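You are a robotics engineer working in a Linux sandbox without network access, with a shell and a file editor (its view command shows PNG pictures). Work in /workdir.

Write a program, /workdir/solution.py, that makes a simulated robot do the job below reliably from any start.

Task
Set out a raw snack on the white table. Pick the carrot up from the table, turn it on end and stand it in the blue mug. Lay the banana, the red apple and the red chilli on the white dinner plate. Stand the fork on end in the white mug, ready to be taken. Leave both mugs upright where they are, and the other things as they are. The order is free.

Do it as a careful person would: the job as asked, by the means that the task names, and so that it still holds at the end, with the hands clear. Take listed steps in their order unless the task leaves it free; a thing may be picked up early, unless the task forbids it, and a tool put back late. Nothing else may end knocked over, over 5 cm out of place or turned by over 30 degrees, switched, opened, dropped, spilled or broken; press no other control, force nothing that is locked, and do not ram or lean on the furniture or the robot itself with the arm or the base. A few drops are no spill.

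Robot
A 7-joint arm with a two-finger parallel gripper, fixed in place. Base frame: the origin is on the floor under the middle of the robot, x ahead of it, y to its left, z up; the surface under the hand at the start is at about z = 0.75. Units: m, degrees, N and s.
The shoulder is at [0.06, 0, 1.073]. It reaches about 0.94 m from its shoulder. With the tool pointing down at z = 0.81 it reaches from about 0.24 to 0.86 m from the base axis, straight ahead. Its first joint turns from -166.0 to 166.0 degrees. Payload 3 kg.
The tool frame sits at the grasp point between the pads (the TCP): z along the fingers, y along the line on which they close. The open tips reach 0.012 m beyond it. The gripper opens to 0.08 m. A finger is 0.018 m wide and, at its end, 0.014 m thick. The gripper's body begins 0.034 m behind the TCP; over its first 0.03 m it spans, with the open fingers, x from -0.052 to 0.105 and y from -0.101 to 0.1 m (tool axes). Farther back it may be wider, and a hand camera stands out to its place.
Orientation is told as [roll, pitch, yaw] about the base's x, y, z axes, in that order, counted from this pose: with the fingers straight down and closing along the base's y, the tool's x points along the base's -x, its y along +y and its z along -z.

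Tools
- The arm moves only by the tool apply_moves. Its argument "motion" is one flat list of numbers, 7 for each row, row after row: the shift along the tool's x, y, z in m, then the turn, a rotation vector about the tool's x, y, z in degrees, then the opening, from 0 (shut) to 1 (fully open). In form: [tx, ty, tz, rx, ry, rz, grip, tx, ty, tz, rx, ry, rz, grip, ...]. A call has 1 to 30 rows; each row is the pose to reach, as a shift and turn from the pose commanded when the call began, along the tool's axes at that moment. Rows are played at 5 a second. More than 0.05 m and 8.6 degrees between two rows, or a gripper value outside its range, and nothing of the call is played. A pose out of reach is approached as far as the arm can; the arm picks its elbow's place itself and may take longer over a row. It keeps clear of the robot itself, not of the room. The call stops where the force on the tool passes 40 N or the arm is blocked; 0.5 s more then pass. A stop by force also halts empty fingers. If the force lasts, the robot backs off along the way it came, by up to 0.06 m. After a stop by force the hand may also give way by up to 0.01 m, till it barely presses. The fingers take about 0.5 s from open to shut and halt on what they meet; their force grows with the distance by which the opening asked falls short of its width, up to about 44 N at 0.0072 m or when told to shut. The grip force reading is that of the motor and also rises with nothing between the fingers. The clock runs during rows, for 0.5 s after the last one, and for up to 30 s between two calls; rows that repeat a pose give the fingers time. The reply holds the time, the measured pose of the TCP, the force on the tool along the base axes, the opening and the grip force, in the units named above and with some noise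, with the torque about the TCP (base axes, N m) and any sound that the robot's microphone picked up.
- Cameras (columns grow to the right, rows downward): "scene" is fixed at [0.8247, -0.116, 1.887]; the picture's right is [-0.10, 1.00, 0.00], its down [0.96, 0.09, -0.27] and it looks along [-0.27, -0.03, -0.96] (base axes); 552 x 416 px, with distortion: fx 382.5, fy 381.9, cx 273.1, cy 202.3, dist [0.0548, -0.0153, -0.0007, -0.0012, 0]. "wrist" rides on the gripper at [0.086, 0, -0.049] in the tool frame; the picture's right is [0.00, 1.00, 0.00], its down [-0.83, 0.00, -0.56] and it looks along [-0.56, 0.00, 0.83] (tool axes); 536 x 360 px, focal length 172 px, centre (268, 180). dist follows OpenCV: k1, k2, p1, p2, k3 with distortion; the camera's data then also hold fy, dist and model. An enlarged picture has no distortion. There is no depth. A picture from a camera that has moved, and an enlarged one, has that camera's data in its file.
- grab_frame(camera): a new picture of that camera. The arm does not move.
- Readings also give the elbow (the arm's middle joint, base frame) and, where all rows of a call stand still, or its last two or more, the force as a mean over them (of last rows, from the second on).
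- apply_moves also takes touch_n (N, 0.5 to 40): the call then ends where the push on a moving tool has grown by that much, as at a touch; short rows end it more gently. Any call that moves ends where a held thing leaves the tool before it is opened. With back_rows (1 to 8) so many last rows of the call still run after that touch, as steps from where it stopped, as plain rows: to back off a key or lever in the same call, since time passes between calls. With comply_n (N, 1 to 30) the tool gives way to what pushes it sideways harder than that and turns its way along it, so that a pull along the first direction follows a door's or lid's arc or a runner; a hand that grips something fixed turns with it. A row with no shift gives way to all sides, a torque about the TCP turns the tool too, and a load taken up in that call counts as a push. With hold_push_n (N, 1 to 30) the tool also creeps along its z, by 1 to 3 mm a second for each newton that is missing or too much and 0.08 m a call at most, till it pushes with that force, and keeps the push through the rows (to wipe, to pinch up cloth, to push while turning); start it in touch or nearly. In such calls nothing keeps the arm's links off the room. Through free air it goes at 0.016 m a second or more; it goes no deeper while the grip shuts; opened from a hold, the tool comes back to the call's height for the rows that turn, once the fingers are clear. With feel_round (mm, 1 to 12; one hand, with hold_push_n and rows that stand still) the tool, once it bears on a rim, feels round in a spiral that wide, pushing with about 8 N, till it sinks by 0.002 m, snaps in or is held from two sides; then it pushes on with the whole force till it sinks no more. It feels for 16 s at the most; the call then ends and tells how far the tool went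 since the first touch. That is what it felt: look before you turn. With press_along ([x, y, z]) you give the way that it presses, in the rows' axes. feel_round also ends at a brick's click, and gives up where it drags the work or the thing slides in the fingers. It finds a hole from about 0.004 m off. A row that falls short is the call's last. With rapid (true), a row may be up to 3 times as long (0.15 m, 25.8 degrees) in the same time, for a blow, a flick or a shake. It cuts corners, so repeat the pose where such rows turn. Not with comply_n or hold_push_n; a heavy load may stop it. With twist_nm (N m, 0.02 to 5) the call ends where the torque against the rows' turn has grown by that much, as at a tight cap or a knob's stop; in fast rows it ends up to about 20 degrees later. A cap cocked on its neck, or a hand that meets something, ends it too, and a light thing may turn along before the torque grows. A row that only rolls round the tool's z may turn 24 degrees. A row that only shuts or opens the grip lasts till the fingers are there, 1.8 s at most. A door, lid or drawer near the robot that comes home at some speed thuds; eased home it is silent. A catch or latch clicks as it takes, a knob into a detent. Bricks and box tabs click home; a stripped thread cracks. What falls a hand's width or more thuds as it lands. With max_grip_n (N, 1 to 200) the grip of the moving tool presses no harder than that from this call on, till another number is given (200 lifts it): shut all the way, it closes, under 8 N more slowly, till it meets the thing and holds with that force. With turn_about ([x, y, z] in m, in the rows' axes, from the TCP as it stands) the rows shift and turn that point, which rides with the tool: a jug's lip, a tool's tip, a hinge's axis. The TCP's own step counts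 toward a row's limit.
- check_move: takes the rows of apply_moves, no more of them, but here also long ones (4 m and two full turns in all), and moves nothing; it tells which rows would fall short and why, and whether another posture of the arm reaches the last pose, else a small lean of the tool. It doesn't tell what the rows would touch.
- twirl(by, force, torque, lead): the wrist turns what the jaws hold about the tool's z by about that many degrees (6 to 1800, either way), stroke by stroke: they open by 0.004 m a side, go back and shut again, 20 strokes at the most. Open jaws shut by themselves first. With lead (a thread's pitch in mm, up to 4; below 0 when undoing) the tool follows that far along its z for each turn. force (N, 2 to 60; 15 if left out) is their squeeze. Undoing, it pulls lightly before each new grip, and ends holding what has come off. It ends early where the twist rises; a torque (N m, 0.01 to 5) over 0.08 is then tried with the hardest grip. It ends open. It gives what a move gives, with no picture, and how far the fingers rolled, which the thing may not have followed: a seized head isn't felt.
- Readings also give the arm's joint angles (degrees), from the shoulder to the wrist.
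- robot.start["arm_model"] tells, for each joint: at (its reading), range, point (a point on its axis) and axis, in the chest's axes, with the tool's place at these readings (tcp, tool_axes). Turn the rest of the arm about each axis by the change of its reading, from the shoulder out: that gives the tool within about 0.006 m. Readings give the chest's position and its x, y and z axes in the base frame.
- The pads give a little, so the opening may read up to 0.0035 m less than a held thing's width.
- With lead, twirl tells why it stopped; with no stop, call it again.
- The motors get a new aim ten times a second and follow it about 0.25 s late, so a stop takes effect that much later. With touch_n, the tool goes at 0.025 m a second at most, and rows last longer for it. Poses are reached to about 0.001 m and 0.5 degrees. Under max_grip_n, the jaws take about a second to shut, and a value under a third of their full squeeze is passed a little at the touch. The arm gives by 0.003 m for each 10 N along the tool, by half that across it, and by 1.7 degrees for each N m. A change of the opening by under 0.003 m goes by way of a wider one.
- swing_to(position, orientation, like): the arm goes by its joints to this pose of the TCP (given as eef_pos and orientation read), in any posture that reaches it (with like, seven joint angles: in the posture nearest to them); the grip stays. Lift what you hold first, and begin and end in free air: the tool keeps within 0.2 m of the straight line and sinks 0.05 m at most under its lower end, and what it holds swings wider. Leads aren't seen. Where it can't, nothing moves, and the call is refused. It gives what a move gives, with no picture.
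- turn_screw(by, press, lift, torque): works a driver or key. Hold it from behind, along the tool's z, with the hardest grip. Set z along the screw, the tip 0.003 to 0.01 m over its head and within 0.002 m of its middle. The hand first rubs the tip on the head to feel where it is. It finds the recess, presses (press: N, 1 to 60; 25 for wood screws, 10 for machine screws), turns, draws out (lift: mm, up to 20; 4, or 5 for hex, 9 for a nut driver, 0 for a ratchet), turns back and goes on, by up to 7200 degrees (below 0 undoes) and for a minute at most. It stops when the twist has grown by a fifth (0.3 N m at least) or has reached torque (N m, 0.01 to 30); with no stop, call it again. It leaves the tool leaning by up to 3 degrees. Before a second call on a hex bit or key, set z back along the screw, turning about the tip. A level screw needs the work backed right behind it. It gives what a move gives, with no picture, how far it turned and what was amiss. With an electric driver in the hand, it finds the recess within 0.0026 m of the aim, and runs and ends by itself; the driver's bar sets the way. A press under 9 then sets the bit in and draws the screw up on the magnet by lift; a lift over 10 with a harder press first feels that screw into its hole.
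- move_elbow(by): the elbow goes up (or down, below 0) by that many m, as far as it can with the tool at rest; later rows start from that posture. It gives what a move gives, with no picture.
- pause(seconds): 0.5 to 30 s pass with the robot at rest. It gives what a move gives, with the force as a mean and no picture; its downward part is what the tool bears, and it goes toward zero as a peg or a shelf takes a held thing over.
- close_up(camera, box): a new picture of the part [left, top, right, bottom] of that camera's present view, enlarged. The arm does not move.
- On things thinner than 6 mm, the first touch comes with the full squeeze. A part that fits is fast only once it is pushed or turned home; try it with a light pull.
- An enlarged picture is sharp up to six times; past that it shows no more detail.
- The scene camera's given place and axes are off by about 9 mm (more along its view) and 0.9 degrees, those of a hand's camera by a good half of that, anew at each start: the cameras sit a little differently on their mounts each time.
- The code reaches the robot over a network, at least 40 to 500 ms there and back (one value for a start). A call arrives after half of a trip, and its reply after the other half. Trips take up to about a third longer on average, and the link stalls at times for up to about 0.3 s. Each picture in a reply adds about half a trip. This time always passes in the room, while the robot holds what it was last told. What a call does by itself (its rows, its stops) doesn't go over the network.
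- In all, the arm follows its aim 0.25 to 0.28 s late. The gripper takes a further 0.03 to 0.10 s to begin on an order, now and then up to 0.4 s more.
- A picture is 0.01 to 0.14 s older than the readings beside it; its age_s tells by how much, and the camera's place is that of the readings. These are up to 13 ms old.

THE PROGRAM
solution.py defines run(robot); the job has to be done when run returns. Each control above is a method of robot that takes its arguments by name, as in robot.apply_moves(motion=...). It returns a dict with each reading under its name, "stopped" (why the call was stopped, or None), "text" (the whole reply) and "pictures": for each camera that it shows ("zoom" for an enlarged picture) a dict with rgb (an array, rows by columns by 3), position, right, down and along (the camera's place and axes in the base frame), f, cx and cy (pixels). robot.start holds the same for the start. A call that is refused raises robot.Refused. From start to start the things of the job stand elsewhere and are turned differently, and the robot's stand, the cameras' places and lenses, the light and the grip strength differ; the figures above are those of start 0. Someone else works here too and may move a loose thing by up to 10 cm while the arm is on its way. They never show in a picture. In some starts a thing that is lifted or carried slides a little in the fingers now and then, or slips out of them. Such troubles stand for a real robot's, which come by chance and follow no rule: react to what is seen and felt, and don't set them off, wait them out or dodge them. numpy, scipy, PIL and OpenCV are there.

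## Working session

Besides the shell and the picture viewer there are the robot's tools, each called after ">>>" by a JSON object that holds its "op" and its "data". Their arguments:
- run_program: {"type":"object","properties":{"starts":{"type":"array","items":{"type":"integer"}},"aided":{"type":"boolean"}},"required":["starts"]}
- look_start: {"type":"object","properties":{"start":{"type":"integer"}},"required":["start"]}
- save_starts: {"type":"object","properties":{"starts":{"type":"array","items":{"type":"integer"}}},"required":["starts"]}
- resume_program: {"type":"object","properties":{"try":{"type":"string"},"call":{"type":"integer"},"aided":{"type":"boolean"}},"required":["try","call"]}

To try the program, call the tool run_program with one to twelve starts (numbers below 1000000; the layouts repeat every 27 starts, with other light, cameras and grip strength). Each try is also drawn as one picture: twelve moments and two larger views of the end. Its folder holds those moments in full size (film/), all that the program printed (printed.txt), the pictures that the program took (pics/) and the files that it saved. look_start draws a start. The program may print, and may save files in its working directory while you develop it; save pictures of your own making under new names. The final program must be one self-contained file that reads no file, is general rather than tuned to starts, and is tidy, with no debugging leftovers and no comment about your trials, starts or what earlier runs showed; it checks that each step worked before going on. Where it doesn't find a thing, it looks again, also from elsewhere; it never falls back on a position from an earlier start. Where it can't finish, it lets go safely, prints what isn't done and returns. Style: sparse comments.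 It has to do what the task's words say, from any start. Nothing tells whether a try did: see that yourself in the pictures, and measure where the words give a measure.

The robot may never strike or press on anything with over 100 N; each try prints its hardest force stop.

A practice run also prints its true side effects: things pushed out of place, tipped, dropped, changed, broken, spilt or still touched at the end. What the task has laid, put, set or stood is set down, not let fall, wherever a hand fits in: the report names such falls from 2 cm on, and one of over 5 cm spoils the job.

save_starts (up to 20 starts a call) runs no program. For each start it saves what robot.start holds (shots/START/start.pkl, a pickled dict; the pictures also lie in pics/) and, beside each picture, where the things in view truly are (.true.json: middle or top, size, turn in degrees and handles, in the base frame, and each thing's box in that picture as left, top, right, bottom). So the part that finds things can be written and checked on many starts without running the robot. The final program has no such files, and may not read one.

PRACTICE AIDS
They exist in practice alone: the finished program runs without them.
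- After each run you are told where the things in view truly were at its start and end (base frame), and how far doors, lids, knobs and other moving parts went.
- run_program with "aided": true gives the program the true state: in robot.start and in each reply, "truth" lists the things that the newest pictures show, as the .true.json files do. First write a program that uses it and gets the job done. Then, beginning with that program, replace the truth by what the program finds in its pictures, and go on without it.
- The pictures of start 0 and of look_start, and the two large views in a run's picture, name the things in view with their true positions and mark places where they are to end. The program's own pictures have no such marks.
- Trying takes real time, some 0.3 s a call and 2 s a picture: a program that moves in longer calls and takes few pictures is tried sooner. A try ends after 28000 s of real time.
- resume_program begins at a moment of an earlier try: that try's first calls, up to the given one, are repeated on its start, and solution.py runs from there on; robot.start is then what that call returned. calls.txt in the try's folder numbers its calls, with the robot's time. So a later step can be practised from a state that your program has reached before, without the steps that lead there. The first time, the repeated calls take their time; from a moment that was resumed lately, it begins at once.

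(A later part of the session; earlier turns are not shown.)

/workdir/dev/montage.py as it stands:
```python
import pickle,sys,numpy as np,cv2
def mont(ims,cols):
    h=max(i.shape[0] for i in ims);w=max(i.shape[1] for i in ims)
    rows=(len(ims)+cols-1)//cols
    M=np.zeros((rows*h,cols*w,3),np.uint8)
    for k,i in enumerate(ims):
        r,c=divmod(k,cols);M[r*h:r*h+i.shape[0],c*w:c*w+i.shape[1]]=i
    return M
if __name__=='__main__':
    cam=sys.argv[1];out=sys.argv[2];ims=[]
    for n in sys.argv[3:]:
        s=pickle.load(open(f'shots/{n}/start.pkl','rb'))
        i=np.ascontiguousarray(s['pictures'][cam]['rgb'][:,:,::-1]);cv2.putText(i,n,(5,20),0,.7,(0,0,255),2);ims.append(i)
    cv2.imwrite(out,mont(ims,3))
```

```bash
cd /workdir && cat dev/p4_arm.py dev/p5_plan.py
```

```text
# ---------------------------------------------------------------- the arm

FULL_OPENING = 0.08
FINGER = np.array([[x, y, z] for x in (-0.009, 0.009)
                   for y, z in ((0, 0.012), (0.014, 0.012), (0, -0.006), (0.018, -0.008), (0.025, -0.028))])
# Balls (x, y, z, radius) that fill out the palm, its block, the camera and the last link.
BODY = np.array([[x, y, -0.042, 0.008] for x in (-0.011, 0.011) for y in np.linspace(-0.093, 0.093, 13)]
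                + [[0, y, -0.078, 0.029] for y in np.linspace(-0.072, 0.072, 7)]
                + [[-0.044, y, z, 0.008] for y in (-0.008, 0.008) for z in (-0.048, -0.072)]
                + [[0.089, 0, -0.06, 0.021], [0.065, 0, -0.075, 0.012], [0.045, 0, -0.085, 0.012]]
                + [[0, 0, -0.15, 0.05], [0, 0, -0.22, 0.06], [0, -0.065, -0.13, 0.025], [0, 0.065, -0.13, 0.025]])
NO_LOAD = np.zeros((0, 4))


class Trouble(Exception):
    """A step did not go as it should."""


def fingers(opening):
    """Corners of both fingers in the tool frame, as balls of no size, for one opening or for many."""
    one = FINGER + np.multiply.outer(opening, Y / 2)[..., None, :]
    both = np.concatenate([one, one * [1, -1, 1]], -2)
    return np.concatenate([both, np.zeros(both.shape[:-1] + (1,))], -1)


def placed(balls, p, R):
    """Balls of the tool frame in the base frame, for each pose."""
    centres = p[..., None, :] + balls[..., :3] @ np.swapaxes(R, -1, -2)
    return np.concatenate([centres, np.broadcast_to(balls[..., 3:], centres.shape[:-1] + (1,))], -1)


def undersides(balls):
    return balls[..., 2] - balls[..., 3]


def angle_between(R, S):
    return np.degrees(Rotation.from_matrix(np.swapaxes(R, -1, -2) @ S).magnitude())


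def resample(p, R, pace):
    """Evenly paced rows along a chain of poses, the last one repeated."""
    steps = np.maximum(np.linalg.norm(np.diff(p, axis=0), axis=1) / pace, angle_between(R[:-1], R[1:]) / 6)
    done = np.concatenate([[0], np.cumsum(steps + 1e-6)])
    rows = np.append(np.linspace(0, done[-1], int(done[-1]) + 2)[1:], done[-1])
    return np.column_stack([np.interp(rows, done, c) for c in p.T]), Slerp(done, Rotation.from_matrix(R))(rows).as_matrix()


class Arm:
    """Motion in the base frame; `ceiling` tells how high each ball has to stay on the way."""

    def __init__(self, robot, ceiling):
        self.robot, self.ceiling, self.model = robot, ceiling, Kinematics(robot.start)
        self.opening, self.load, self.camera_offset = FULL_OPENING, NO_LOAD, np.zeros(6)
        self.note(robot.start)

    def note(self, reply, aim=None):
        self.p, self.q = np.array(reply["eef_pos"]), np.array(reply["joint angles"])
        self.R = Rotation.from_euler("xyz", reply["orientation"], degrees=True).as_matrix() @ TOOL_DOWN
        self.width, self.stopped = reply["grip_width"], reply.get("stopped")
        arrived = (aim is not None and not self.stopped
                   and np.linalg.norm(aim[0] - self.p) < 0.004 and angle_between(aim[1], self.R) < 2)
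        self.aim = aim if arrived else (self.p, self.R)
        return arrived

    def play(self, p, R, **options):
        p0, R0 = self.aim
        rows = np.column_stack([(p - p0) @ R0, Rotation.from_matrix(R0.T @ R).as_rotvec(degrees=True),
                                np.full(len(p), self.opening / FULL_OPENING)])
        return self.note(self.robot.apply_moves(motion=rows.ravel().tolist(), **options), (p[-1], R[-1]))

    def follow(self, p, R, pace=0.04, **options):
        """Go through a chain of poses at `pace` metres a row; tells whether the last was reached."""
        p, R = resample(np.vstack([self.aim[0], p]), np.concatenate([[self.aim[1]], R]), pace)
        for part in np.array_split(np.arange(len(p)), 1 + len(p) // 25):
            arrived = self.play(p[part], R[part], **options)
            if self.stopped:
                break
        return arrived

    def line(self, p, pace=0.04, **options):
        return self.follow(p, self.aim[1][None], pace, **options)

    def grip(self, opening, **options):
        self.opening, aim = min(opening, FULL_OPENING), self.aim
        self.play(aim[0][None], aim[1][None], **options)
        self.aim = aim

    def holding(self):
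        return len(self.load) > 0 and self.width > 0.0012

    def check_load(self):
        if len(self.load) and not self.holding():
            raise Trouble("it slipped out of the fingers")

    def release(self, backing=0.0):
        """Open a little, draw back along the tool and up out of the way, and open fully."""
        self.load = NO_LOAD
        self.grip(max(self.opening, self.width + 0.016))
        p, R = self.aim
        back = p - backing * R[:, 2]
        rise = max(0.0, TABLE + 0.125 - undersides(self.outline(back, R)).min())
        self.follow(np.array([back, back + rise * UP]), np.array([R, R]), 0.015)
        self.grip(FULL_OPENING)

    def outline(self, p, R):
        return placed(np.vstack([fingers(self.opening), BODY, self.load]), p, R)

    def route(self, p, R, q):
        """Poses along the joints' way to a posture, raised over whatever lies beneath."""
        joints = np.linspace(self.q, q, 4 + int(np.abs(q - self.q).max() / 3))
        ps, Rs = self.model.forward(joints)[:2]
        balls = np.concatenate([self.outline(ps, Rs), self.model.links(joints)], 1)
        z = ps[:, 2] + (self.ceiling(balls) - undersides(balls)).max(1)
        z = np.maximum(z, np.linspace(self.p[2], p[2], len(z)))
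        ps[:, 2] = np.minimum(np.maximum.accumulate(z), np.maximum.accumulate(z[::-1])[::-1])
        return np.vstack([ps, p]), np.concatenate([Rs, [R]])

    def can_follow(self, p, R, most_strain):
        q, ok = self.q[None], True
        for pose in zip(p, R):
            q, ok = self.model.refine(pose[0][None], pose[1][None], q, steps=4)
            if not ok[0]:
                return False
        return self.model.strain(q)[0] < most_strain

    def overhead(self, p, R, q):
        """A pose above the given one that is high enough to swing from."""
        reach = np.linalg.norm(self.load[:, :3], axis=1).max(initial=0)
        z = max(p[2], self.ceiling(np.array([[*p, 2.0]]))[0] + 0.07 + reach)
        pulls = np.array([0, 0.04, -0.04, 0.08, -0.08, 0.12, 0.18])
        ps = at_height(p, z) + np.outer(pulls, unit(at_height(self.model.shoulder - p, 0)))
        qs, ok = self.model.refine(ps, np.tile(R, (len(ps), 1, 1)), np.tile(q, (len(ps), 1)))
        k = np.argmin(np.where(ok, self.model.strain(qs), 99) + 20 * np.abs(pulls))
        return ps[k], R, qs[k]

    def glide(self, p, R, q):
        if np.linalg.norm(p - self.aim[0]) < 0.001 and angle_between(R, self.aim[1]) < 0.5:
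            return True
        return self.follow(*self.route(p, R, q), pace=0.03 if len(self.load) else 0.045)

    def swing(self, p, R, q):
        orientation = Rotation.from_matrix(R @ TOOL_DOWN).as_euler("xyz", degrees=True)
        try:
            return self.note(self.robot.swing_to(position=p.tolist(), orientation=orientation.tolist(), like=q.tolist()), (p, R))
        except self.robot.Refused:
            return self.glide(p, R, q)

    def travel(self, p, R, q):
        """Go to a pose in free air: a load by a low and even path, else by a swing overhead."""
        if len(self.load) and self.can_follow(*self.route(p, R, q), self.model.strain(q[None])[0] + 1.5) and self.glide(p, R, q):
            return self.check_load()
        for move, pose in ((self.glide, self.overhead(*self.aim, self.q)), (self.swing, self.overhead(p, R, q)),
                           (self.glide, (p, R, q))):
            self.check_load()
            arrived = move(*pose)
        self.check_load()
        if not arrived:
            raise Trouble("the arm did not get there")

    def look(self, box=None):
        """A view from the hand camera, without what the hand and its load hide."""
        reply = self.robot.close_up(camera="wrist", box=box) if box else self.robot.grab_frame(camera="wrist")
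        view = View(reply["pictures"]["zoom" if box else "wrist"], self.camera_offset)
        p, R = view.tool()
        for side in (-1, 1):
            ys = side * (self.width / 2 + np.array([-0.004, 0.028]))
            view.hide(p + np.array(combinations([-0.012, 0.012], ys, [0.015, -0.036])).T @ R.T)
        view.hide(p + np.array(combinations([-0.02, 0.022], [-0.104, 0.104], [-0.03, -0.05])).T @ R.T)
        for *centre, radius in placed(self.load, p, R):
            view.hide(centre + (radius + 0.006) * SPHERE)
        return view


# ---------------------------------------------------------------- planning

HOVER = 0.11  # the hand comes straight down, and goes straight up, by this much


class Options(SimpleNamespace):
    """Arrays with one row for each option."""

    def __getitem__(self, rows):
        return Options(**{key: value[rows] for key, value in vars(self).items()})

    def best(self, count, groups=None):
        """The cheapest options, of each group if groups are given."""
        order = np.argsort(self.cost)
        order = order[np.isfinite(self.cost[order])]
        groups = np.zeros(len(self.cost)) if groups is None else groups
        return self[np.array([k for g in np.unique(groups) for k in order[groups[order] == g][:count]], int)]


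def clearance(balls, posts):
    """The least gap between each set of balls and the posts."""
    x, y, z, radius = np.ascontiguousarray(np.moveaxis(balls, -1, 0), np.float32)
    gap = np.ones(x.shape, np.float32)
    for px, py, core, top, rounding in np.float32(posts):
        out, up = np.sqrt((x - px) ** 2 + (y - py) ** 2) - core, z - top
        outside = np.sqrt(np.maximum(out, 0) ** 2 + np.maximum(up, 0) ** 2)
        gap = np.minimum(gap, outside + np.minimum(np.maximum(out, up), 0) - rounding)
    return (gap - radius).min(-1)


def tightness(gap, wanted, least):
    """The cost of a gap: none from `wanted` on, steep under `least`."""
    return 3 * np.clip(1 - gap / wanted, 0, 1) ** 2 + np.maximum(least - gap, 0) / 0.0004


class Planner:
    """Chooses a grasp together with the way to set the thing down."""

    def __init__(self, model, floor, failures):
        self.model, self.floor, self.failures = model, floor, failures

    def weigh(self, options, posts):
        """Add the cost of coming near things, of stretching, and of repeating what failed."""
        stretch = self.model.stretch(options.p, options.R)
        options.cost = options.cost + np.where(stretch < 0.997, (np.maximum(stretch - 0.94, 0) / 0.04) ** 2, np.inf)
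        options = options.best(6000)
        body = placed(BODY, options.p, options.R)
        hand = np.concatenate([placed(fingers(options.opening), options.p, options.R), body], 1)
        posts = posts[apart(posts[:, None], options.p[None, ::20]).min(1, initial=9) < 0.2 + posts[:, 2]]
        options.cost += tightness((undersides(body) - self.floor(body)).min(1), 0.012, 0.004)
        options.cost += tightness(clearance(hand, posts), 0.018, 0.003)
        for p, R in self.failures:
            options.cost += 4 * np.exp(-(apart(options.p, p) / 0.03) ** 2 - (angle_between(options.R, R) / 25) ** 2)
        return options

    def pose_arm(self, options, posts, wrists=(0,)):
        """Add the posture above each pose, and the strain there and at the pose itself."""
        q, strain = self.model.inverse(options.p, options.R, wrists)
        options.q, ok = self.model.refine(options.p + HOVER * UP, options.R, q, steps=10)
        options.cost = options.cost + np.where(ok, (strain + self.model.strain(options.q)) / 2, np.inf)
        options.cost += tightness(clearance(self.model.links(q), posts), 0.03, 0.005)
        return options

    def apple_grasps(self, apple):
        yaw, pitch = combinations(np.arange(0.0, 360, 7.5), np.arange(-40.0, 41, 10))
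        R = turn(UP, yaw) @ TOOL_DOWN @ turn(Y, pitch)
        return Options(p=apple.centre - 0.005 * R[:, :, 2], R=R, squared=R, cost=(pitch / 30) ** 2,
                       opening=np.full(len(R), FULL_OPENING), width=np.full(len(R), 2 * APPLE_RADIUS),
                       group=pitch + 1000 * (yaw // 120))

    def rod_grasps(self, thing, upright):
        """Grasps across a long thing; `squared` is how the hand will sit on it once the jaws have turned it."""
        length = thing.along[-1]
        if upright:
            stations, ideal = np.arange(0.115, length - 0.02, 0.008), 0.7 * length + 0.005
            skews, rolls = [0.0], [-10.0, -5, 0, 5, 10]
        else:
            ideal = np.average(thing.along, weights=thing.radii ** 2)
            stations = np.linspace(0.2, 0.85, 8) * length
            skews = [-15.0, 0, 15] if thing.name == "banana" else [-45.0, -30, -15, 0, 15, 30, 45]
            rolls = [-20.0, -10, 0, 10, 20]
        s, flip, skew, pitch, roll, margin, back = combinations(
            stations, [0.0, 180], skews, np.arange(-42.0, 43, 7), rolls, [0.011, 0.006], [-0.002, 0.003])

        def spine_at(s):
            return np.column_stack([np.interp(s, thing.along, c) for c in thing.spine.T])

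        middle, width = spine_at(s), 2 * np.interp(s, thing.along, thing.radii)
        squared = turn(UP, heading(spine_at(s + 0.015) - spine_at(s - 0.015)) + flip) @ TOOL_DOWN @ turn(Y, pitch) @ turn(X, roll)
        R = turn(UP, skew) @ squared
        opening = (width + 0.018 * np.abs(np.sin(np.radians(skew)))) / np.cos(np.radians(skew)) + 2 * margin
        tips = placed(fingers(opening), middle, R)
        back = np.maximum(back, (self.floor(tips) + 0.002 - tips[..., 2]).max(1) / -R[:, 2, 2])
        bite = 0.012 - back + 0.005 * np.abs(np.tan(np.radians(pitch)))
        cost = (((s - ideal) / 0.025) ** 2 + (skew / 20) ** 2 + (roll / 12) ** 2 + (pitch / (45 if upright else 25)) ** 2
                + (0.011 - margin) * 150 + (back - back.min()) * 30 + tightness(bite, 0.009, 0.003))
        return Options(p=middle - back[:, None] * R[:, :, 2], R=R, squared=squared, cost=cost,
                       opening=opening, width=width, group=pitch + 1000 * flip)

    def grasps(self, thing, upright, posts):
        options = self.apple_grasps(thing) if thing.name == "apple" else self.rod_grasps(thing, upright)
        slant = np.degrees(np.arccos(-(options.R @ CAMERA_AXES)[:, 2, 2]))
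        options.cost += (np.maximum(slant - 52, 0) / 12) ** 2
        options = self.weigh(options, posts)
        if thing.name != "apple":
            hand = [placed(balls, options.p, options.R) for balls in (fingers(options.opening), BODY)]
            options.cost += tightness(clearance(np.concatenate(hand, 1), thing.posts()), 0.004, 0.002)
        options = self.pose_arm(options.best(16, options.group), posts)
        return options.best(2, options.group)

    def spots_on_plate(self, thing, plate, posts, spare_middle):
        """Turns and places for a thing's centre on the plate, clear of the others and of the apple's place."""
        out, bearing, yaw = combinations(np.arange(0, 0.075, 0.007), np.arange(0.0, 360, 15), np.arange(0.0, 360, 15))
        R = turn(UP, yaw)
        p = at_height(plate.centre + out[:, None] * turn(UP, bearing)[:, :, 0], 0)
        balls = placed(np.column_stack([thing.spine - thing.centre, thing.radii]), p, R)
        p[:, 2] = (plate.floor(balls) - undersides(balls)).max(1)
        balls[..., 2] += p[:, 2:]
        reach = apart(balls, plate.centre)
        cost = tightness(PLATE_RADIUS - (reach + thing.radii).max(1), 0.04, 0.015)
        cost += np.average(reach ** 2, 1, thing.radii ** 2) / (0.04 if spare_middle else 0.02) ** 2
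        cost += tightness(clearance(balls, posts), 0.05 if spare_middle else 0.012, 0.003)
        if spare_middle:
            cost += tightness((reach - thing.radii).min(1) - APPLE_RADIUS, 0.008, 0.0)
        spots = Options(p=p, R=R, cost=cost)
        return spots.best(2, yaw) if spare_middle else spots[(out > 0) | (bearing == 0)].best(3, yaw[(out > 0) | (bearing == 0)])

    def spots_in_mug(self, thing, mug):
        """Turns and places for a thing's centre that stand it on its first end, leaning away from the hand."""
        depth = MUG_HEIGHT - MUG_FLOOR
        k = np.argmin(np.abs(thing.along - depth))
        axis = unit(thing.spine[k] - thing.spine[0])
        side = unit(np.cross(UP, axis))
        bearing, lean = combinations(np.arange(0.0, 360, 15), [10.0, 16, 22, 28])
        leaning = turn(Y, lean - 90) @ np.array([axis, side, np.cross(axis, side)])
        ahead = ((thing.spine[:k + 1] - thing.spine[0]) @ leaning[:, 0].T).T
        room = np.sqrt((MUG_BORE - 0.005 - thing.thickness) ** 2 - (thing.radii - thing.thickness) ** 2)[:k + 1]
        offset, least = (room - ahead).min(1), (-room - ahead).max(1)
        R = turn(UP, bearing) @ leaning
        foot = at_height(mug.centre + offset[:, None] * turn(UP, bearing)[:, :, 0], TABLE + MUG_FLOOR + thing.thickness[0])
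        return Options(p=foot + R @ (thing.centre - thing.spine[0]), R=R,
                       cost=((lean - 14) / 12) ** 2 + tightness(offset - least, 0.016, 0.002))

    def pair(self, thing, grasps, spots, posts, q_now=None):
        """The cheapest pairing of a grasp with a spot: the grasp and the hand's pose at the spot; None if there is none."""
        g, m = combinations(np.arange(len(grasps.cost)), np.arange(len(spots.cost)))
        options = Options(p=spots.p[m] + apply(spots.R[m], grasps.p[g] - thing.centre), R=spots.R[m] @ grasps.squared[g],
                          cost=grasps.cost[g] + spots.cost[m], grasp=g, spot=m,
                          opening=np.minimum(grasps.width[g] + 0.014, FULL_OPENING))
        options, chosen = self.weigh(options, posts).best(1500), None
        for first in range(0, len(options.cost), 300):
            batch = options[first:first + 300]
            if chosen is not None and chosen.cost < batch.cost[0] + 0.7:
                break
            batch = self.pose_arm(batch, posts, (0, 70, -70) if spots.R[0, 2, 2] < 0.9 else (0,))
            batch.cost += np.abs(batch.q - grasps.q[batch.grasp]).max(1) / 120
            k = batch.cost.argmin()
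            if batch.cost[k] < (np.inf if chosen is None else chosen.cost):
                chosen = batch[k]
        return chosen
```

```bash
cd /workdir && cat dev/p6_job.py dev/hooks.py dev/debug.py dev/build.sh
```

```text
# ---------------------------------------------------------------- the job

GOALS = {"banana": "plate", "chilli": "plate", "apple": "plate", "carrot": "blue mug", "fork": "white mug"}
NAMES = ["plate", "blue mug", "white mug", *GOALS]
SQUEEZE = {"banana": 25, "chilli": 20, "apple": 30, "carrot": 40, "fork": 40}
SCAN_BOX, SCAN_HEIGHT = [89, 0, 447, 240], 0.39
SCAN_TILT = 23.0  # from the tool's z to the middle of the scan box
SCAN_STEPS = 0.06 * turn(UP, np.array([90.0, 210, 330]))[:, :, 0]
STANDING_TOP = {"blue mug": 0.18, "white mug": 0.205}
TRIES = 5


class Table:
    """What is known of the things on the table."""

    def __init__(self):
        self.known, self.last_seen, self.clutter = {}, {}, {}
        self.standing = set()  # mugs in which something stands

    def floor(self, points):
        return self.known["plate"].floor(points) if "plate" in self.known else np.full(points.shape[:-1], TABLE)

    def tall_posts(self):
        return np.array([[*self.known[mug].centre[:2], 0.075, TABLE + STANDING_TOP[mug], 0] for mug in self.standing]).reshape(-1, 5)

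    def ceiling(self, balls):
        """How high the underside of each ball has to stay while the arm travels."""
        level = np.full(balls.shape[:-1], TABLE + 0.125)
        for x, y, core, top, _ in self.tall_posts():
            level = np.where(apart(balls, [x, y]) < balls[..., 3] + core + 0.03, np.maximum(level, top + 0.025), level)
        return level

    def posts(self, near, without):
        things = [thing.posts() for name, thing in self.known.items() if name != without]
        return np.vstack([self.clutter[near], self.tall_posts(), *things])

    def in_place(self, name):
        if GOALS[name] != "plate":
            return GOALS[name] in self.standing
        return name in self.known and "plate" in self.known and apart(self.known[name].centre, self.known["plate"].centre) < 0.09

    def record(self, thing, lifted=True):
        if isinstance(thing, Thing) and lifted:
            thing = thing.shifted((np.median(self.floor(thing.spine)) - TABLE) * UP)
        self.known[thing.name], self.last_seen[thing.name] = thing, thing.centre

    def study(self, sight, name):
        """Take in a scan that was aimed at one thing; that thing, or None."""
        found = sight.find(name)
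        if found is None:
            return None
        self.record(found)
        for other, old in list(self.known.items()):
            if other not in (name, "fork") and (apart(old.centre, found.centre) < 0.2 or GOALS.get(other) == name):
                new = sight.find(other)
                if new and (isinstance(new, Thing) or apart(new.centre, old.centre) > 0.012):
                    self.record(new)
                elif GOALS.get(other) == name and self.in_place(other):
                    del self.known[other]
        for other in GOALS:
            if GOALS[other] == name == "plate" and other not in self.known and (new := sight.find(other)):
                self.record(new)
            elif GOALS[other] == name != "plate":
                self.standing.discard(name)
                if sight.standing(other, found) > 0.55:
                    self.standing.add(name)
        clutter, own = sight.clutter(), np.vstack([thing.posts() for thing in self.known.values()])
        self.clutter[name] = clutter[~(apart(clutter[:, None], own[None]) < own[:, 2] + own[:, 4] + 0.006).any(1)]
        return self.known[name]


class Job:
    def __init__(self, robot):
        self.robot, self.table = robot, Table()
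        self.arm = Arm(robot, self.table.ceiling)
        self.planner = Planner(self.arm.model, self.table.floor, [])
        scene = robot.start["pictures"]["scene"]
        self.middle = scene["position"] + np.array(scene["along"]) * (TABLE - scene["position"][2]) / scene["along"][2]
        self.just_scanned = self.doubted = None

    def survey(self):
        """Take wide views of the table, calibrate the hand camera with them, and note what they show."""
        arm, centre = self.arm, self.middle * min(1, 0.6 / np.linalg.norm(self.middle[:2]))
        yaw, tilt = np.array([[0.0, -60, -60, 60, 60], [34, 34, 4, 4, 34]])
        R = turn(UP, heading(centre) + 90 + yaw) @ TOOL_DOWN @ turn(Y, tilt)
        shifts = [[0, 0, 0], [0.06, 0.05, 0], [-0.06, 0.05, 0.04], [0.05, -0.07, 0], [-0.05, -0.05, 0.04]]
        p = at_height(centre, TABLE + 0.38) + shifts - R @ CAMERA_PLACE
        views = []
        for pose in zip(p, R, arm.model.inverse(p, R)[0]):
            arm.travel(*pose)
            views.append(arm.look())
        offset = mount_offset(views, centre)
        if offset is not None:
            arm.camera_offset = offset
        for view in views:
            view.correct(arm.camera_offset)
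        sight = Sight(views, self.middle, wide=True)
        for thing in filter(None, map(sight.find, NAMES)):
            self.table.record(thing)

    def scan(self, xy):
        """Three views from above a place, with the hand turned the way that is easiest for the arm."""
        arm = self.arm
        yaw, lean = combinations(np.arange(0.0, 360, 30), [0.0, 12, 24, 36])
        R = turn(np.cross(at_height(xy - arm.model.shoulder, 0), UP), lean) @ turn(UP, yaw) @ TOOL_DOWN @ turn(Y, SCAN_TILT)
        sight = R @ turn(Y, -SCAN_TILT)[:, 2]
        p = at_height(xy, TABLE) + sight * SCAN_HEIGHT / sight[:, 2:] - R @ CAMERA_PLACE
        q, strain = map(np.array, zip(*[arm.model.inverse(p + step, R) for step in SCAN_STEPS]))
        cost = (lean / 8 + strain.mean(0) + np.abs(q[0] - arm.q).max(1) / 100 + np.abs(np.diff(q, axis=0)).max((0, 2)) / 50)
        k, views = cost.argmin(), []
        if not np.isfinite(cost[k]):
            raise Trouble("it is out of reach")
        arm.travel(p[k] + SCAN_STEPS[0], R[k], q[0, k])
        for step in SCAN_STEPS:
            if views:
                arm.line(p[k] + step)
            views.append(arm.look(SCAN_BOX))
        return Sight(views, xy)

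    def scene(self, side):
        """The scene camera's view with the arm out of the way."""
        R = turn(UP, np.array([np.clip(heading(self.middle) + 85 * side, -140, 140)]))
        p, R = R @ [0.42, 0, TABLE + 0.38], R @ TOOL_DOWN
        self.arm.travel(p[0], R[0], self.arm.model.inverse(p, R)[0][0])
        height, width = self.robot.start["pictures"]["scene"]["rgb"].shape[:2]
        picture = self.robot.close_up(camera="scene", box=[0, 0, width, height])["pictures"]["zoom"]
        return Sight([View(picture)], self.middle, wide=True)

    def guesses(self, name):
        """Places to look for a thing, the likeliest first."""
        last = self.table.last_seen.get(name)
        if last is not None:
            yield last
        for side in (-1, 1):
            thing = self.scene(side * (1 if heading(self.middle) > 0 else -1)).find(name)
            if thing:
                yield thing.centre
        out, bearing = combinations([0.42, 0.72], heading(self.middle) + np.array([-48, -24, 0, 24, 48]))
        places = out[:, None] * turn(UP, bearing)[:, :, 0]
        yield from places[np.argsort(apart(places, self.middle if last is None else last))]

    def locate(self, name):
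        """Find a thing in a scan from right above it."""
        if self.just_scanned == name:
            return self.table.known[name]
        self.just_scanned = None
        for xy in self.guesses(name):
            found = self.table.study(self.scan(xy), name)
            if found and apart(found.centre, xy) > 0.07:
                found = self.table.study(self.scan(found.centre), name)
            if found:
                self.just_scanned = name
                return found
        raise Trouble(f"the {name} is nowhere to be seen")

    def ending(self, thing, grasps, goal):
        """The best of some grasps, with the hand's pose for setting the thing down at its goal."""
        posts = self.table.posts(goal.name, thing.name)
        if goal.name == "plate":
            spare_middle = thing.name != "apple" and not self.table.in_place("apple")
            spots = self.planner.spots_on_plate(thing, goal, posts, spare_middle)
        else:
            spots = self.planner.spots_in_mug(thing, goal)
        return self.planner.pair(thing, grasps, spots, posts)

    def plan(self, thing, goal):
        plans = []
        for way, extra in ((thing, 0), (thing.reversed(), 2.0))[:2 if thing.name == "carrot" else 1]:
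            grasps = self.planner.grasps(way, goal.name != "plate", self.table.posts(thing.name, thing.name))
            end = self.ending(way, grasps, goal) if len(grasps.cost) else None
            if end is not None:
                plans.append((end.cost + extra, way, grasps[end.grasp], end))
        if not plans:
            raise Trouble("no way was found to move it")
        return min(plans, key=lambda plan: plan[0])[1:]

    def drift(self, thing, grasp):
        """How far the thing lies to the side of the planned grasp, as the hand sees it; None if it has moved."""
        sight = Sight([self.arm.look()], thing.centre)
        if thing.name == "fork":
            score, seen = sight.fork_near((thing.spine[0] + thing.spine[-1])[:2] / 2, heading(thing.spine[-1] - thing.spine[0]))
            seen = seen if score > 0.6 else None
        else:
            seen = sight.find(thing.name)
        self.seen = seen
        if seen is None or apart(seen.centre, thing.centre) > 0.02:
            return None
        if len(thing.spine) > 1 and abs(unit(seen.spine[-1] - seen.spine[0]) @ unit(thing.spine[-1] - thing.spine[0])) < 0.98:
            return None
        side = unit(at_height(grasp.R[:, 1], 0))
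        shift = (seen.centre - thing.centre) @ side
        return side * shift if abs(shift) < 0.008 else None

    def pick(self, thing, grasp):
        arm, name = self.arm, thing.name
        arm.travel(grasp.p + HOVER * UP, grasp.R, grasp.q)
        shift = self.drift(thing, grasp)
        if shift is None:
            # A fresh scan that shows it at the same place again outweighs this slanting view.
            before, self.doubted = self.doubted, thing.centre
            if before is None or apart(before, thing.centre) > 0.005:
                raise Trouble("it is not where it was")
        self.doubted = None
        shift = shift if name == "apple" and shift is not None else np.zeros(3)
        arm.grip(grasp.opening)
        if not arm.follow(grasp.p + shift + np.outer([HOVER - 0.02, 0], UP), np.array([grasp.R] * 2), 0.01, touch_n=4):
            self.planner.failures.append((grasp.p, grasp.R))
            raise Trouble("the hand met something on its way down")
        arm.grip(0, max_grip_n=SQUEEZE[name])
        if not 0.4 * grasp.width - 0.002 < arm.width < 1.3 * grasp.width + 0.005:
            raise Trouble("the fingers did not get hold of it")
        arm.load = np.column_stack([(thing.spine - grasp.p) @ grasp.squared, thing.radii])
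        del self.table.known[name]
        arm.line(grasp.p + HOVER * UP, 0.02)
        arm.check_load()

    def goal_stays(self, goal, end):
        """Whether the plate or mug is still at its place, seen from where the load does not hide it."""
        arm, p, q = self.arm, end.p + HOVER * UP, end.q
        if goal.name != "plate":
            side, back = unit(at_height(end.R[:, 1], 0)), -unit(at_height(end.R[:, 2], 0))
            ps = p + np.array([[0.12, 0.09], [-0.12, 0.09], [0.16, 0.0], [-0.16, 0.0]]) @ [side, back]
            qs, ok = arm.model.refine(ps, np.array([end.R] * 4), np.array([q] * 4))
            k = np.argmin(np.where(ok, arm.model.strain(qs), 99) + [0, 0, 1, 1] + apart(ps, arm.p))
            p, q = ps[k], qs[k]
        arm.travel(p, end.R, q)
        sight = Sight([arm.look()], goal.centre)
        radius = PLATE_RADIUS if goal.name == "plate" else MUG_RADIUS - 0.0025
        rings = sight.rings(sight.edge_field(goal.centre[2]), radius, 0.0025)
        self.rings = [(round(float(score), 2), round(apart(xy, goal.centre) * 1000)) for score, xy in rings[:3]]
        return any(apart(xy, goal.centre) < 0.01 and score > 0.7 * rings[0][0] for score, xy in rings)

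    def carry(self, thing, grasp, goal, end):
        for _ in range(3):
            if self.goal_stays(goal, end):
                break
            before, goal = goal, self.locate(goal.name)
            self.just_scanned = None
            end = self.ending(thing, grasp[None], goal)
            if end is None:
                raise Trouble("no way was found to set it down")
            if apart(before.centre, goal.centre) < 0.005:
                break
        self.arm.travel(end.p + HOVER * UP, end.R, end.q)
        self.arm.look()
        return end

    def lower(self, p, slack):
        """Go down to a pose, and up to `slack` lower, until the load bears; tells how far above it the hand stopped."""
        arm = self.arm
        if arm.line(p + 0.025 * UP, 0.01, touch_n=2.5):
            arm.line(p - slack * UP, 0.002, touch_n=1.5)
        arm.check_load()
        return arm.p[2] - p[2]

    def lay(self, thing, p, R):
        arm = self.arm
        tips = placed(fingers(arm.width + 0.016), p, R)
        if self.lower(p, min(0.012, (tips[:, 2] - self.table.floor(tips)).min() - 0.001)) > 0.02:
            raise Trouble("it met something on its way down")
        self.table.record(Thing(thing.name, placed(arm.load, arm.p, arm.R)[:, :3], thing.radii), lifted=False)
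        arm.release()

    def stand(self, thing, mug, end):
        arm = self.arm
        above = self.lower(end.p, 0.012)
        self.above = above
        arm.look()
        if above > 0.025:
            raise Trouble("it met something on its way into the mug")
        self.table.standing.add(mug)
        self.table.last_seen[thing.name] = arm.p
        arm.release(backing=0.05)

    def bring(self, name, goal):
        thing = self.locate(name)
        self.just_scanned = None
        thing, grasp, end = self.plan(thing, goal)
        try:
            self.pick(thing, grasp)
            end = self.carry(thing, grasp, goal, end)
            if goal.name == "plate":
                self.lay(thing, end.p, end.R)
            else:
                self.stand(thing, goal.name, end)
        except Trouble as trouble:
            print(f"{name}: {trouble}")
            self.let_go(thing, grasp)

    def let_go(self, thing, grasp):
        """After trouble: lay a held thing back where it came from, and clear the table with an open hand."""
        arm = self.arm
        try:
            if arm.holding():
                arm.line(arm.p + max(0, TABLE + 0.125 - undersides(arm.outline(arm.p, arm.R)).min()) * UP, 0.02)
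                arm.travel(grasp.p + HOVER * UP, grasp.R, grasp.q)
                return self.lay(thing, grasp.p, grasp.R)
        except Trouble as trouble:
            print(f"{thing.name}: {trouble}")
        if len(arm.load):
            self.table.last_seen[thing.name] = placed(arm.load, arm.p, arm.R)[:, :3].mean(0)
        arm.release()

    def settle(self, name):
        """Bring a thing to its place, until a scan of that place shows it there."""
        for tries_left in range(TRIES, -1, -1):
            try:
                goal = self.locate(GOALS[name])
                if self.table.in_place(name) or not tries_left:
                    break
                self.bring(name, goal)
            except Trouble as trouble:
                print(f"{name}: {trouble}")
                break

    def run(self):
        self.survey()
        for name in ("white mug", "blue mug"):
            self.locate(name)
        for name in [*GOALS, *GOALS]:
            self.settle(name)
        left = [name for name in GOALS if not self.table.in_place(name)]
        print("Not in place: " + ", ".join(left) if left else "The snack is set out.")


def run(robot):
    Job(robot).run()
def _held(s):
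    L=[l for l in _px.log if isinstance(l[2],dict) and l[2].get('truth') is not None]
    if not L or not len(s.arm.load): return ''
    name=s._name; T=[t for t in L[-1][2]['truth'] if t['name']==name]
    if not T: return 'notruth'
    ld=s.arm.load[:,:3]; mid=(ld[0]+ld[-1])/2; b=placed(s.arm.load,s.arm.p,s.arm.R); ax=unit(b[-1,:3]-b[0,:3])
    return 'held',_r(((np.array(T[0]['centre'])-s.arm.p)@s.arm.R-mid)*1000,0),'tilt',T[0].get('tilt'),'model',_r(np.degrees(np.arcsin(abs(ax[2]))),0),T[0].get('foot_top_z'),_r(undersides(b).min())
_b=Job.bring
def _bring(s,n,g): s._name=n; return _b(s,n,g)
Job.bring=_bring
_wrap(Job,'survey',lambda s,r:(_r(s.arm.camera_offset*1000,1),[n for n in NAMES if n not in s.table.known]))
_wrap(Job,'scan'); _wrap(Job,'scene',lambda *a:'')
_wrap(Table,'study',lambda s,r,si,n:(n,r and _r(r.centre),sorted(s.standing),[k for k in GOALS if s.in_place(k)][-1:]))
_wrap(Job,'plan',lambda s,r,t,g:(t.name,'rev' if r[0] is not t else '','g',_r(r[1].cost,1),_r(r[1].p),'tilt',_tilt(r[1].R),int(r[1].group),'open',_r(r[1].opening),'end',_r(r[2].cost,1),_r(r[2].p),_tilt(r[2].R),np.int32(r[2].q).tolist()))
_wrap(Job,'drift',lambda s,r,t,g:(r is not None,None if s.seen is None else _r((s.seen.centre-t.centre)@g.R*1000,1)))
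_wrap(Job,'pick',lambda s,r,t,g:(t.name,'w',s.arm.width,_r(g.width)))
_wrap(Job,'goal_stays',lambda s,r,g,e:(r,s.rings,_held(s)))
_wrap(Job,'carry',lambda s,r,*a:(s.arm.width,_held(s)))
_wrap(Job,'lower',lambda s,r,*a:(_r(r,4),s.arm.width,s.arm.stopped is not None))
_wrap(Job,'lay');_wrap(Job,'stand');_wrap(Job,'let_go')
_wrap(Arm,'swing'); _wrap(Arm,'glide'); _wrap(Arm,'line'); _wrap(Arm,'grip'); _wrap(Arm,'release')


import pickle as _pk, time as _tm, traceback as _tb, builtins as _bi
_out = []
def print(*a):
    with open('dbg.txt', 'a') as f: _bi.print(*a, file=f)
class _Proxy:
    def __init__(s, r): s.r = r; s.start = r.start; s.Refused = r.Refused; s.log = [('start', {}, r.start, '')]; s.t = 0; s.tag = ''
    def __getattr__(s, name):
        def call(**kw):
            try: rep = getattr(s.r, name)(**kw)
            except s.Refused as e:
                print('   REFUSED', name, e); s.log.append((name, kw, str(e), s.tag)); raise
            s.log.append((name, kw, dict(rep, pictures={k: dict(v, rgb=None) for k, v in rep.get('pictures', {}).items()}), s.tag)); s.t = rep.get('time', s.t)
            if rep.get('stopped') and 'lower' not in s.tag: print(f'   [{len(s.log)-1}] t={s.t} STOP {s.tag} {rep["stopped"][:60]} p={rep["eef_pos"]} w={rep["grip_width"]} F={rep["force"]}')
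            if 'sound' in rep['text'] or 'heard' in rep['text']: print(f'   [{len(s.log)-1}] t={s.t} SOUND', [l for l in rep['text'].split('\n') if 'sound' in l or 'heard' in l])
            return rep
        return call
def _wrap(cls, name, show=None):
    f = getattr(cls, name)
    def g(self, *a, **k):
        old = _px.tag; _px.tag = old + '/' + name; t0 = _tm.process_time()
        try: r = f(self, *a, **k)
        finally: _px.tag = old
        if show: print(f'[{len(_px.log)-1}] t={_px.t:.0f} cpu={_tm.process_time()-t0:.1f} {name}', show(self, r, *a))
        return r
    setattr(cls, name, g)
def _r(x, n=3): return np.round(np.asarray(x, float), n).tolist()
def _tilt(R): return round(float(np.degrees(np.arccos(-R[2, 2]))))
exec(_HOOKS)
_run = run
def run(robot):
    global _px
    _px = _Proxy(robot)
    try: _run(_px)
    except Exception: print(_tb.format_exc()); _bi.print('CRASH', _tb.format_exc()[-300:])
    finally:
        if type(robot).__name__ != 'Replay': _pk.dump(_px.log, open('log.pkl', 'wb'))
#!/bin/bash
cd /workdir
if [ "$1" = final ]; then cat dev/p[1-6]_*.py > solution.py
else (cat dev/p[1-6]_*.py; echo; echo "_HOOKS = r'''"; cat dev/hooks.py; echo "'''"; cat dev/debug.py) > solution.py; fi
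python3 -c "import ast;ast.parse(open('/workdir/solution.py').read())"; wc -l solution.py
```

```bash
cd /workdir && cat dev/t_plan.py dev/common.py dev/lg.py; ls runs/005_start20 runs/005_start20/pics | head -50; cat shots/20/pics/000_scene.true.json | head -c 3000
```

```text
exec(open('dev/common.py').read())
for _p in sorted(glob.glob('dev/p[4-6]*.py')): exec(open(_p).read())
offs=pickle.load(open('dev/offs.pkl','rb'))
def _r(x, n=3): return np.round(np.asarray(x, float), n).tolist()
def _tilt(R): return round(float(np.degrees(np.arccos(-R[2, 2]))))
for n,L in logs():
    if n not in map(int,sys.argv[1:]): continue
    S=scans(L,offs[n]); T=truth(n); keys=list(S)
    job=Job(SimpleNamespace(start=pickle.load(open(f'shots/{n}/start.pkl','rb'))))
    SS={name:Sight(S[k],true_xy(T,name)[0]) for name,k in zip(['carrot','blue mug','banana','plate','apple','chilli','fork','white mug'],keys)}
    for name in NAMES: job.table.record(SS[name].find(name))
    for name in NAMES: job.table.study(SS[name],name)
    for name,g in GOALS.items():
        t0=time.time(); t=job.table.known[name]
        try: w,gr,e=job.plan(t,job.table.known[g])
        except Trouble as x: print(n,name,x); continue
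        print(n,name,'rev' if w is not t else '','grasp',_r(gr.cost,1),_r(gr.p),'tilt',_tilt(gr.R),'grp',gr.group,'open',_r(gr.opening),'end',_r(e.cost,1),_r(e.p-at_height(job.table.known[g].centre,0)),_tilt(e.R),[int(x) for x in e.q],round(time.time()-t0,1))
        ly=placed(np.column_stack([(w.spine-gr.p)@gr.squared,w.radii]),e.p,e.R)
        if g=='plate': job.table.known[name]=Thing(name,ly[:,:3],w.radii)
        else: job.table.standing.add(g); del job.table.known[name]
import pickle,glob,sys,time,json
for _p in sorted(glob.glob('dev/p[1-3]*.py')): exec(open(_p).read())
sys.path.insert(0,'dev')
from montage import mont
def logs():
    for f in sorted(glob.glob('runs/00[45]_start*/log.pkl')+glob.glob('data/*_start*/log.pkl')):
        yield int(f.split('_start')[1].split('/')[0]),pickle.load(open(f,'rb'))
def calviews(L):
    vs=[View(l[1]) for l in L if l[0].startswith('cal')]
    for v in vs:
        v.usable[300:]=0; v.usable[220:,120:230]=0; v.usable[220:,306:416]=0; v.usable[260:,40:230]=0; v.usable[260:,306:496]=0
    return vs
def truth(n): 
    T=json.load(open(f'shots/{n%27}/pics/000_scene.true.json'))['things']; D={}
    for t in T:
        k=t['name']
        if k=='mug': k='white' if 'blue' in D else 'blue'
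        D[k]=t
    return D
def u8(im): return np.clip(im[...,::-1]*210,0,255).astype(np.uint8).copy()
def hide_fingers(v,w=.08):
    p,R=v.tool()
    for s in (-1,1):
        v.hide(p+np.array(combinations([-.012,.012],[s*(w/2-.004),s*(w/2+.02)],[.015,-.03])).T@R.T)
    return v
def scans(L,o):
    names=[l[0][:-2] for l in L if l[0].endswith('_0')]
    return {k:[hide_fingers(View(l[1],o)) for l in L if l[0][:-2]==k] for k in names}
NAMES=['plate','blue mug','white mug','apple','banana','carrot','chilli','fork']
def true_xy(T,name):
    t=T[{'plate':'dinner plate','blue mug':'blue','white mug':'white'}.get(name,name)]; c=np.array(t['centre'][:2])
    if 'mug' in name: c=c-.019*(turn(UP,t['yaw'])[:2,0])
    return c,t
def err(T,name,th):
    if th is None: return 'NONE'
    c,t=true_xy(T,name); x=th.centre[:2]; extra=''
    if name in('fork','carrot'):
        x=(th.spine[0]+th.spine[-1])[:2]/2; d=turn(UP,t['yaw'])[:2,:2]; e=(x-c)@d*1000
        return f"{e[0]:.0f},{e[1]:.0f},{wrap(heading(th.spine[0]-th.spine[-1])-t['yaw']+(180 if name=='carrot' else 0)):.0f}°"
    if 'mug' in name: extra=f",{wrap(heading(th.handle)-t['yaw']):.0f}°"
    return f"{np.linalg.norm(x-c)*1000:.1f}"+extra
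def undist(p):
    K=np.array([[p['f'],0,p['cx']-.5],[0,p['fy'],p['cy']-.5],[0,0,1]]); K2=K.copy(); K2[1,1]=p['f']
    return dict(p,rgb=cv2.undistort(p['rgb'],K,np.array(p['dist'],float),None,K2))
def aim(v): return v.position+v.axes[:,2]*(TABLE-v.position[2])/v.axes[2,2]
def pic(f):
    d=json.load(open(f[:-4]+'.json')); d['rgb']=cv2.imread(f)[...,::-1]; return d
import pickle,sys,glob,numpy as np,cv2
sys.path.insert(0,'dev'); from montage import mont
def folder(run):
    a,_,b=run.partition(':'); return glob.glob(f'runs/{int(a):03d}_start{b or "*"}')[0]
def load(run,pics=True):
    d=folder(run); L=pickle.load(open(d+'/log.pkl','rb'))
    fs=sorted((f for f in glob.glob(d+'/pics/*.png') if not f.split('/')[-1].startswith('000_')),key=lambda f:int(f.split('/')[-1].split('_')[0]))
    if pics:
        ps=[p for l in L[1:] if isinstance(l[2],dict) for p in l[2].get('pictures',{}).values()]
        assert len(ps)==len(fs),(len(ps),len(fs))
        for p,f in zip(ps,fs): p['rgb']=cv2.imread(f)[...,::-1]
    return L
if __name__=='__main__':
    mode,run=sys.argv[1:3]; L=load(run)
    if mode=='calls':
        for i in range(int(sys.argv[3]),min(len(L),int(sys.argv[4])+1)):
            n,kw,r,tag=L[i]
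            if isinstance(r,str): print(i,n,r); continue
            print(i,n[:5],tag,len(kw.get('motion',[]))//7,*[r.get(k,'') for k in('time','eef_pos','grip_width','grasp_force','force','ft_torque')],(r.get('stopped') or '')[:50])
    if mode=='pics':
        idx=[int(a) for a in sys.argv[3:]] or [i for i,l in enumerate(L) if l[0]=='grab_frame' and 'survey' not in l[3]]
        ims=[]
        for i in idx:
            im=np.ascontiguousarray(list(L[i][2]['pictures'].values())[0]['rgb'][...,::-1]); cv2.putText(im,f'{i} {L[i][3]}',(5,16),0,.55,(0,0,255),2); ims.append(im)
        M=mont(ims,4 if len(ims)>6 else 3); s=min(1,1600/M.shape[1]); cv2.imwrite('view/a.png',cv2.resize(M,None,fx=s,fy=s,interpolation=cv2.INTER_AREA))
    if mode=='truth':
        for i in sys.argv[4:]:
            for t in L[int(i)][2].get('truth',[]):
                if sys.argv[3] in t['name']: print(i,{k:v for k,v in t.items() if k not in('box','corners')})
runs/005_start20:
calls.txt
dbg.txt
film
film.png
log.pkl
pics
printed.txt
solution.py

runs/005_start20/pics:
000_scene.json
000_scene.png
000_wrist.json
000_wrist.png
002_wrist.json
002_wrist.png
003_zoom.json
003_zoom.png
005_wrist.json
005_wrist.png
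008_wrist.json
008_wrist.png
010_wrist.json
010_wrist.png
013_wrist.json
013_wrist.png
015_zoom.json
015_zoom.png
017_zoom.json
017_zoom.png
020_zoom.json
020_zoom.png
022_zoom.json
022_zoom.png
024_zoom.json
024_zoom.png
027_zoom.json
027_zoom.png
029_zoom.json
029_zoom.png
031_zoom.json
031_zoom.png
034_zoom.json
034_zoom.png
036_zoom.json
036_zoom.png
038_zoom.json
038_zoom.png
041_zoom.json
{"time_s": 0.0, "things": [{"name": "carrot", "centre": [0.416, -0.308, 0.766], "size": [0.167, 0.033, 0.032], "yaw": 76.0, "tilt": 0, "foot_top_z": [0.75, 0.782], "box": [203, 233, 225, 289]}, {"name": "mug", "centre": [0.29, -0.552, 0.797], "size": [0.116, 0.078, 0.095], "yaw": 159.0, "tilt": 0, "foot_top_z": [0.75, 0.845], "handles": [[0.24, -0.533, 0.805]], "box": [239, 158, 268, 190]}, {"name": "banana", "centre": [0.442, -0.695, 0.766], "corners": [[0.498, -0.756, 0.768], [0.452, -0.596, 0.766], [0.422, -0.637, 0.764], [0.46, -0.757, 0.763]], "top_z": 0.785, "box": [193, 110, 221, 166]}, {"name": "dinner plate", "centre": [0.681, -0.304, 0.762], "size": [0.27, 0.266, 0.025], "yaw": 109.0, "tilt": 0, "foot_top_z": [0.75, 0.775], "box": [75, 213, 170, 308]}, {"name": "apple", "centre": [0.153, -0.814, 0.783], "size": [0.075, 0.075, 0.065], "yaw": -46.0, "tilt": 0, "foot_top_z": [0.75, 0.815], "box": [294, 81, 320, 108]}, {"name": "chilli", "centre": [0.611, -0.545, 0.759], "size": [0.11, 0.037, 0.018], "yaw": 29.0, "tilt": 1, "foot_top_z": [0.749, 0.769], "box": [138, 170, 172, 189]}, {"name": "fork", "centre": [0.155, -0.25, 0.761], "size": [0.195, 0.025, 0.022], "yaw": -55.0, "tilt": 0, "foot_top_z": [0.75, 0.772], "handles": [[0.139, -0.227, 0.757]], "box": [294, 271, 323, 310]}, {"name": "mug", "centre": [0.002, -0.38, 0.797], "size": [0.116, 0.078, 0.095], "yaw": 89.0, "tilt":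 0, "foot_top_z": [0.75, 0.845], "handles": [[0.003, -0.327, 0.805]], "box": [343, 216, 376, 257]}]}
```

>>> {"op": "run_program", "data": {"starts": [1,3,9,15], "aided": true}}

```text
start 1: the program ran to its end; ended at 427 s after 207 calls; force stops 0; side effects: none; picture: runs/009_start1/film.png
truly, at the start (base frame, m): carrot middle [0.342, -0.14, 0.766], turned 39.0 degrees; mug middle [0.493, -0.054, 0.797], turned -74.0 degrees; banana middle [0.695, 0.092, 0.766]; dinner plate middle [0.286, 0.183, 0.762], turned 7.0 degrees; apple middle [0.772, -0.216, 0.783], turned 107.0 degrees; chilli middle [0.807, 0.185, 0.759], turned -113.0 degrees; fork middle [0.227, -0.298, 0.761], turned 83.0 degrees; mug middle [0.431, -0.338, 0.797], turned 124.0 degrees; potato middle [0.549, 0.409, 0.776], turned 70.0 degrees; wide usb plug middle [0.496, 0.538, 0.753], turned -140.0 degrees; raisin bagel middle [0.66, 0.293, 0.769]
truly, at the end (base frame, m): carrot middle [0.489, -0.031, 0.833], turned 73.0 degrees; mug middle [0.493, -0.054, 0.797], turned -74.0 degrees; banana middle [0.304, 0.233, 0.773]; dinner plate middle [0.286, 0.183, 0.762], turned 7.0 degrees; apple middle [0.293, 0.18, 0.789], turned 92.0 degrees; chilli middle [0.314, 0.139, 0.765], turned 23.0 degrees; fork middle [0.414, -0.357, 0.838], turned 16.0 degrees; mug middle [0.431, -0.338, 0.797], turned 125.0 degrees; onion middle [0.78, -0.35, 0.789], turned 10.0 degrees; masking tape middle [0.51, -0.61, 0.762], turned 0.0 degrees; hex key middle [0.64, -0.62, 0.752], turned 85.0 degrees; potato middle [0.3, -0.549, 0.774], turned 0.0 degrees
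truly, parts that move: clamp release lever turns from 0 (shut) to 20 (open) degrees: -0 at the start, -0 to -0 on the way, -0 at the end; clamp jaw slides from -27 (shut) to 30 (open) mm: -0.8 at the start, -0.8 to -0.8 on the way, -0.8 at the end

start 3: the program ran to its end; ended at 504 s after 234 calls; force stops 0; side effects: none; picture: runs/009_start3/film.png
truly, at the start (base frame, m): carrot middle [0.416, 0.035, 0.766], turned -68.0 degrees; mug middle [0.605, 0.032, 0.797], turned 89.0 degrees; banana middle [0.745, 0.142, 0.766]; dinner plate middle [0.371, 0.303, 0.762], turned -165.0 degrees; apple middle [0.697, -0.325, 0.783], turned -46.0 degrees; chilli middle [0.835, 0.395, 0.759], turned 34.0 degrees; fork middle [0.34, -0.281, 0.761], turned 105.0 degrees; mug middle [0.657, -0.151, 0.797], turned 59.0 degrees; potato middle [0.599, 0.459, 0.776], turned 70.0 degrees; wide usb plug middle [0.546, 0.588, 0.753], turned -140.0 degrees
truly, at the end (base frame, m): carrot middle [0.601, 0.009, 0.833], turned -103.0 degrees; mug middle [0.605, 0.032, 0.797], turned 89.0 degrees; banana middle [0.422, 0.285, 0.773]; dinner plate middle [0.371, 0.303, 0.762], turned -165.0 degrees; apple middle [0.371, 0.299, 0.789], turned 72.0 degrees; chilli middle [0.327, 0.287, 0.765], turned -86.0 degrees; fork middle [0.636, -0.142, 0.838], turned -60.0 degrees; mug middle [0.657, -0.151, 0.797], turned 59.0 degrees; onion middle [0.83, -0.3, 0.789], turned 10.0 degrees; paper cup middle [0.97, -0.28, 0.806], turned 0.0 degrees; takeout bowl middle [0.819, 0.008, 0.785], turned 0.0 degrees; hex key middle [0.69, -0.57, 0.752], turned 85.0 degrees; masking tape middle [0.56, -0.56, 0.762], turned 0.0 degrees
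truly, parts that move: clamp release lever turns from 0 (shut) to 20 (open) degrees: -0 at the start, -0 to -0 on the way, -0 at the end; clamp jaw slides from -27 (shut) to 30 (open) mm: -0.8 at the start, -0.8 to -0.8 on the way, -0.8 at the end

start 9: the program ran to its end; ended at 408 s after 228 calls; force stops 0; side effects: none; picture: runs/009_start9/film.png
truly, at the start (base frame, m): carrot middle [0.363, 0.351, 0.766], turned -169.0 degrees; mug middle [0.602, 0.273, 0.797], turned -176.0 degrees; banana middle [0.745, 0.492, 0.766]; dinner plate middle [0.359, 0.603, 0.762], turned 88.0 degrees; apple middle [0.597, 0.065, 0.783], turned -69.0 degrees; chilli middle [0.565, 0.619, 0.759], turned 79.0 degrees; fork middle [0.354, 0.215, 0.761], turned -40.0 degrees; mug middle [0.598, 0.17, 0.797], turned 0.0 degrees
truly, at the end (base frame, m): carrot middle [0.616, 0.279, 0.833], turned 141.0 degrees; mug middle [0.602, 0.273, 0.797], turned -175.0 degrees; banana middle [0.409, 0.585, 0.773]; dinner plate middle [0.359, 0.603, 0.762], turned 88.0 degrees; apple middle [0.359, 0.605, 0.789], turned 36.0 degrees; chilli middle [0.301, 0.607, 0.766], turned 65.0 degrees; fork middle [0.586, 0.196, 0.838], turned -106.0 degrees; mug middle [0.598, 0.17, 0.797], turned 0.0 degrees; onion middle [0.83, 0.05, 0.789], turned 10.0 degrees; takeout bowl middle [0.819, 0.358, 0.785], turned 0.0 degrees

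start 15: the program ran to its end; ended at 682 s after 396 calls; force stops 0; side effects: none; picture: runs/009_start15/film.png
truly, at the start (base frame, m): carrot middle [0.364, 0.183, 0.766], turned 146.0 degrees; mug middle [0.528, 0.185, 0.797], turned 133.0 degrees; banana middle [0.745, 0.242, 0.766]; dinner plate middle [0.377, 0.468, 0.762], turned 85.0 degrees; apple middle [0.632, -0.057, 0.783], turned 87.0 degrees; chilli middle [0.907, 0.263, 0.759], turned -17.0 degrees; fork middle [0.435, -0.097, 0.761], turned 61.0 degrees; mug middle [0.597, -0.226, 0.797], turned 82.0 degrees
truly, at the end (base frame, m): carrot middle [0.536, 0.176, 0.833], turned 131.0 degrees; mug middle [0.528, 0.185, 0.797], turned 133.0 degrees; banana middle [0.427, 0.449, 0.773]; dinner plate middle [0.377, 0.468, 0.762], turned 85.0 degrees; apple middle [0.377, 0.468, 0.789], turned -168.0 degrees; chilli middle [0.338, 0.514, 0.767], turned 19.0 degrees; fork middle [0.577, -0.263, 0.838], turned 45.0 degrees; mug middle [0.597, -0.226, 0.797], turned 82.0 degrees; onion middle [0.83, -0.2, 0.789], turned 10.0 degrees; masking tape middle [0.56, -0.46, 0.762], turned 0.0 degrees; hex key middle [0.69, -0.47, 0.752], turned 85.0 degrees; paper cup middle [0.97, -0.18, 0.806], turned 0.0 degrees
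truly, parts that move: clamp release lever turns from 0 (shut) to 20 (open) degrees: -0 at the start, -0 to -0 on the way, -0 at the end; clamp jaw slides from -27 (shut) to 30 (open) mm: -0.8 at the start, -0.8 to -0.8 on the way, -0.8 at the end
```

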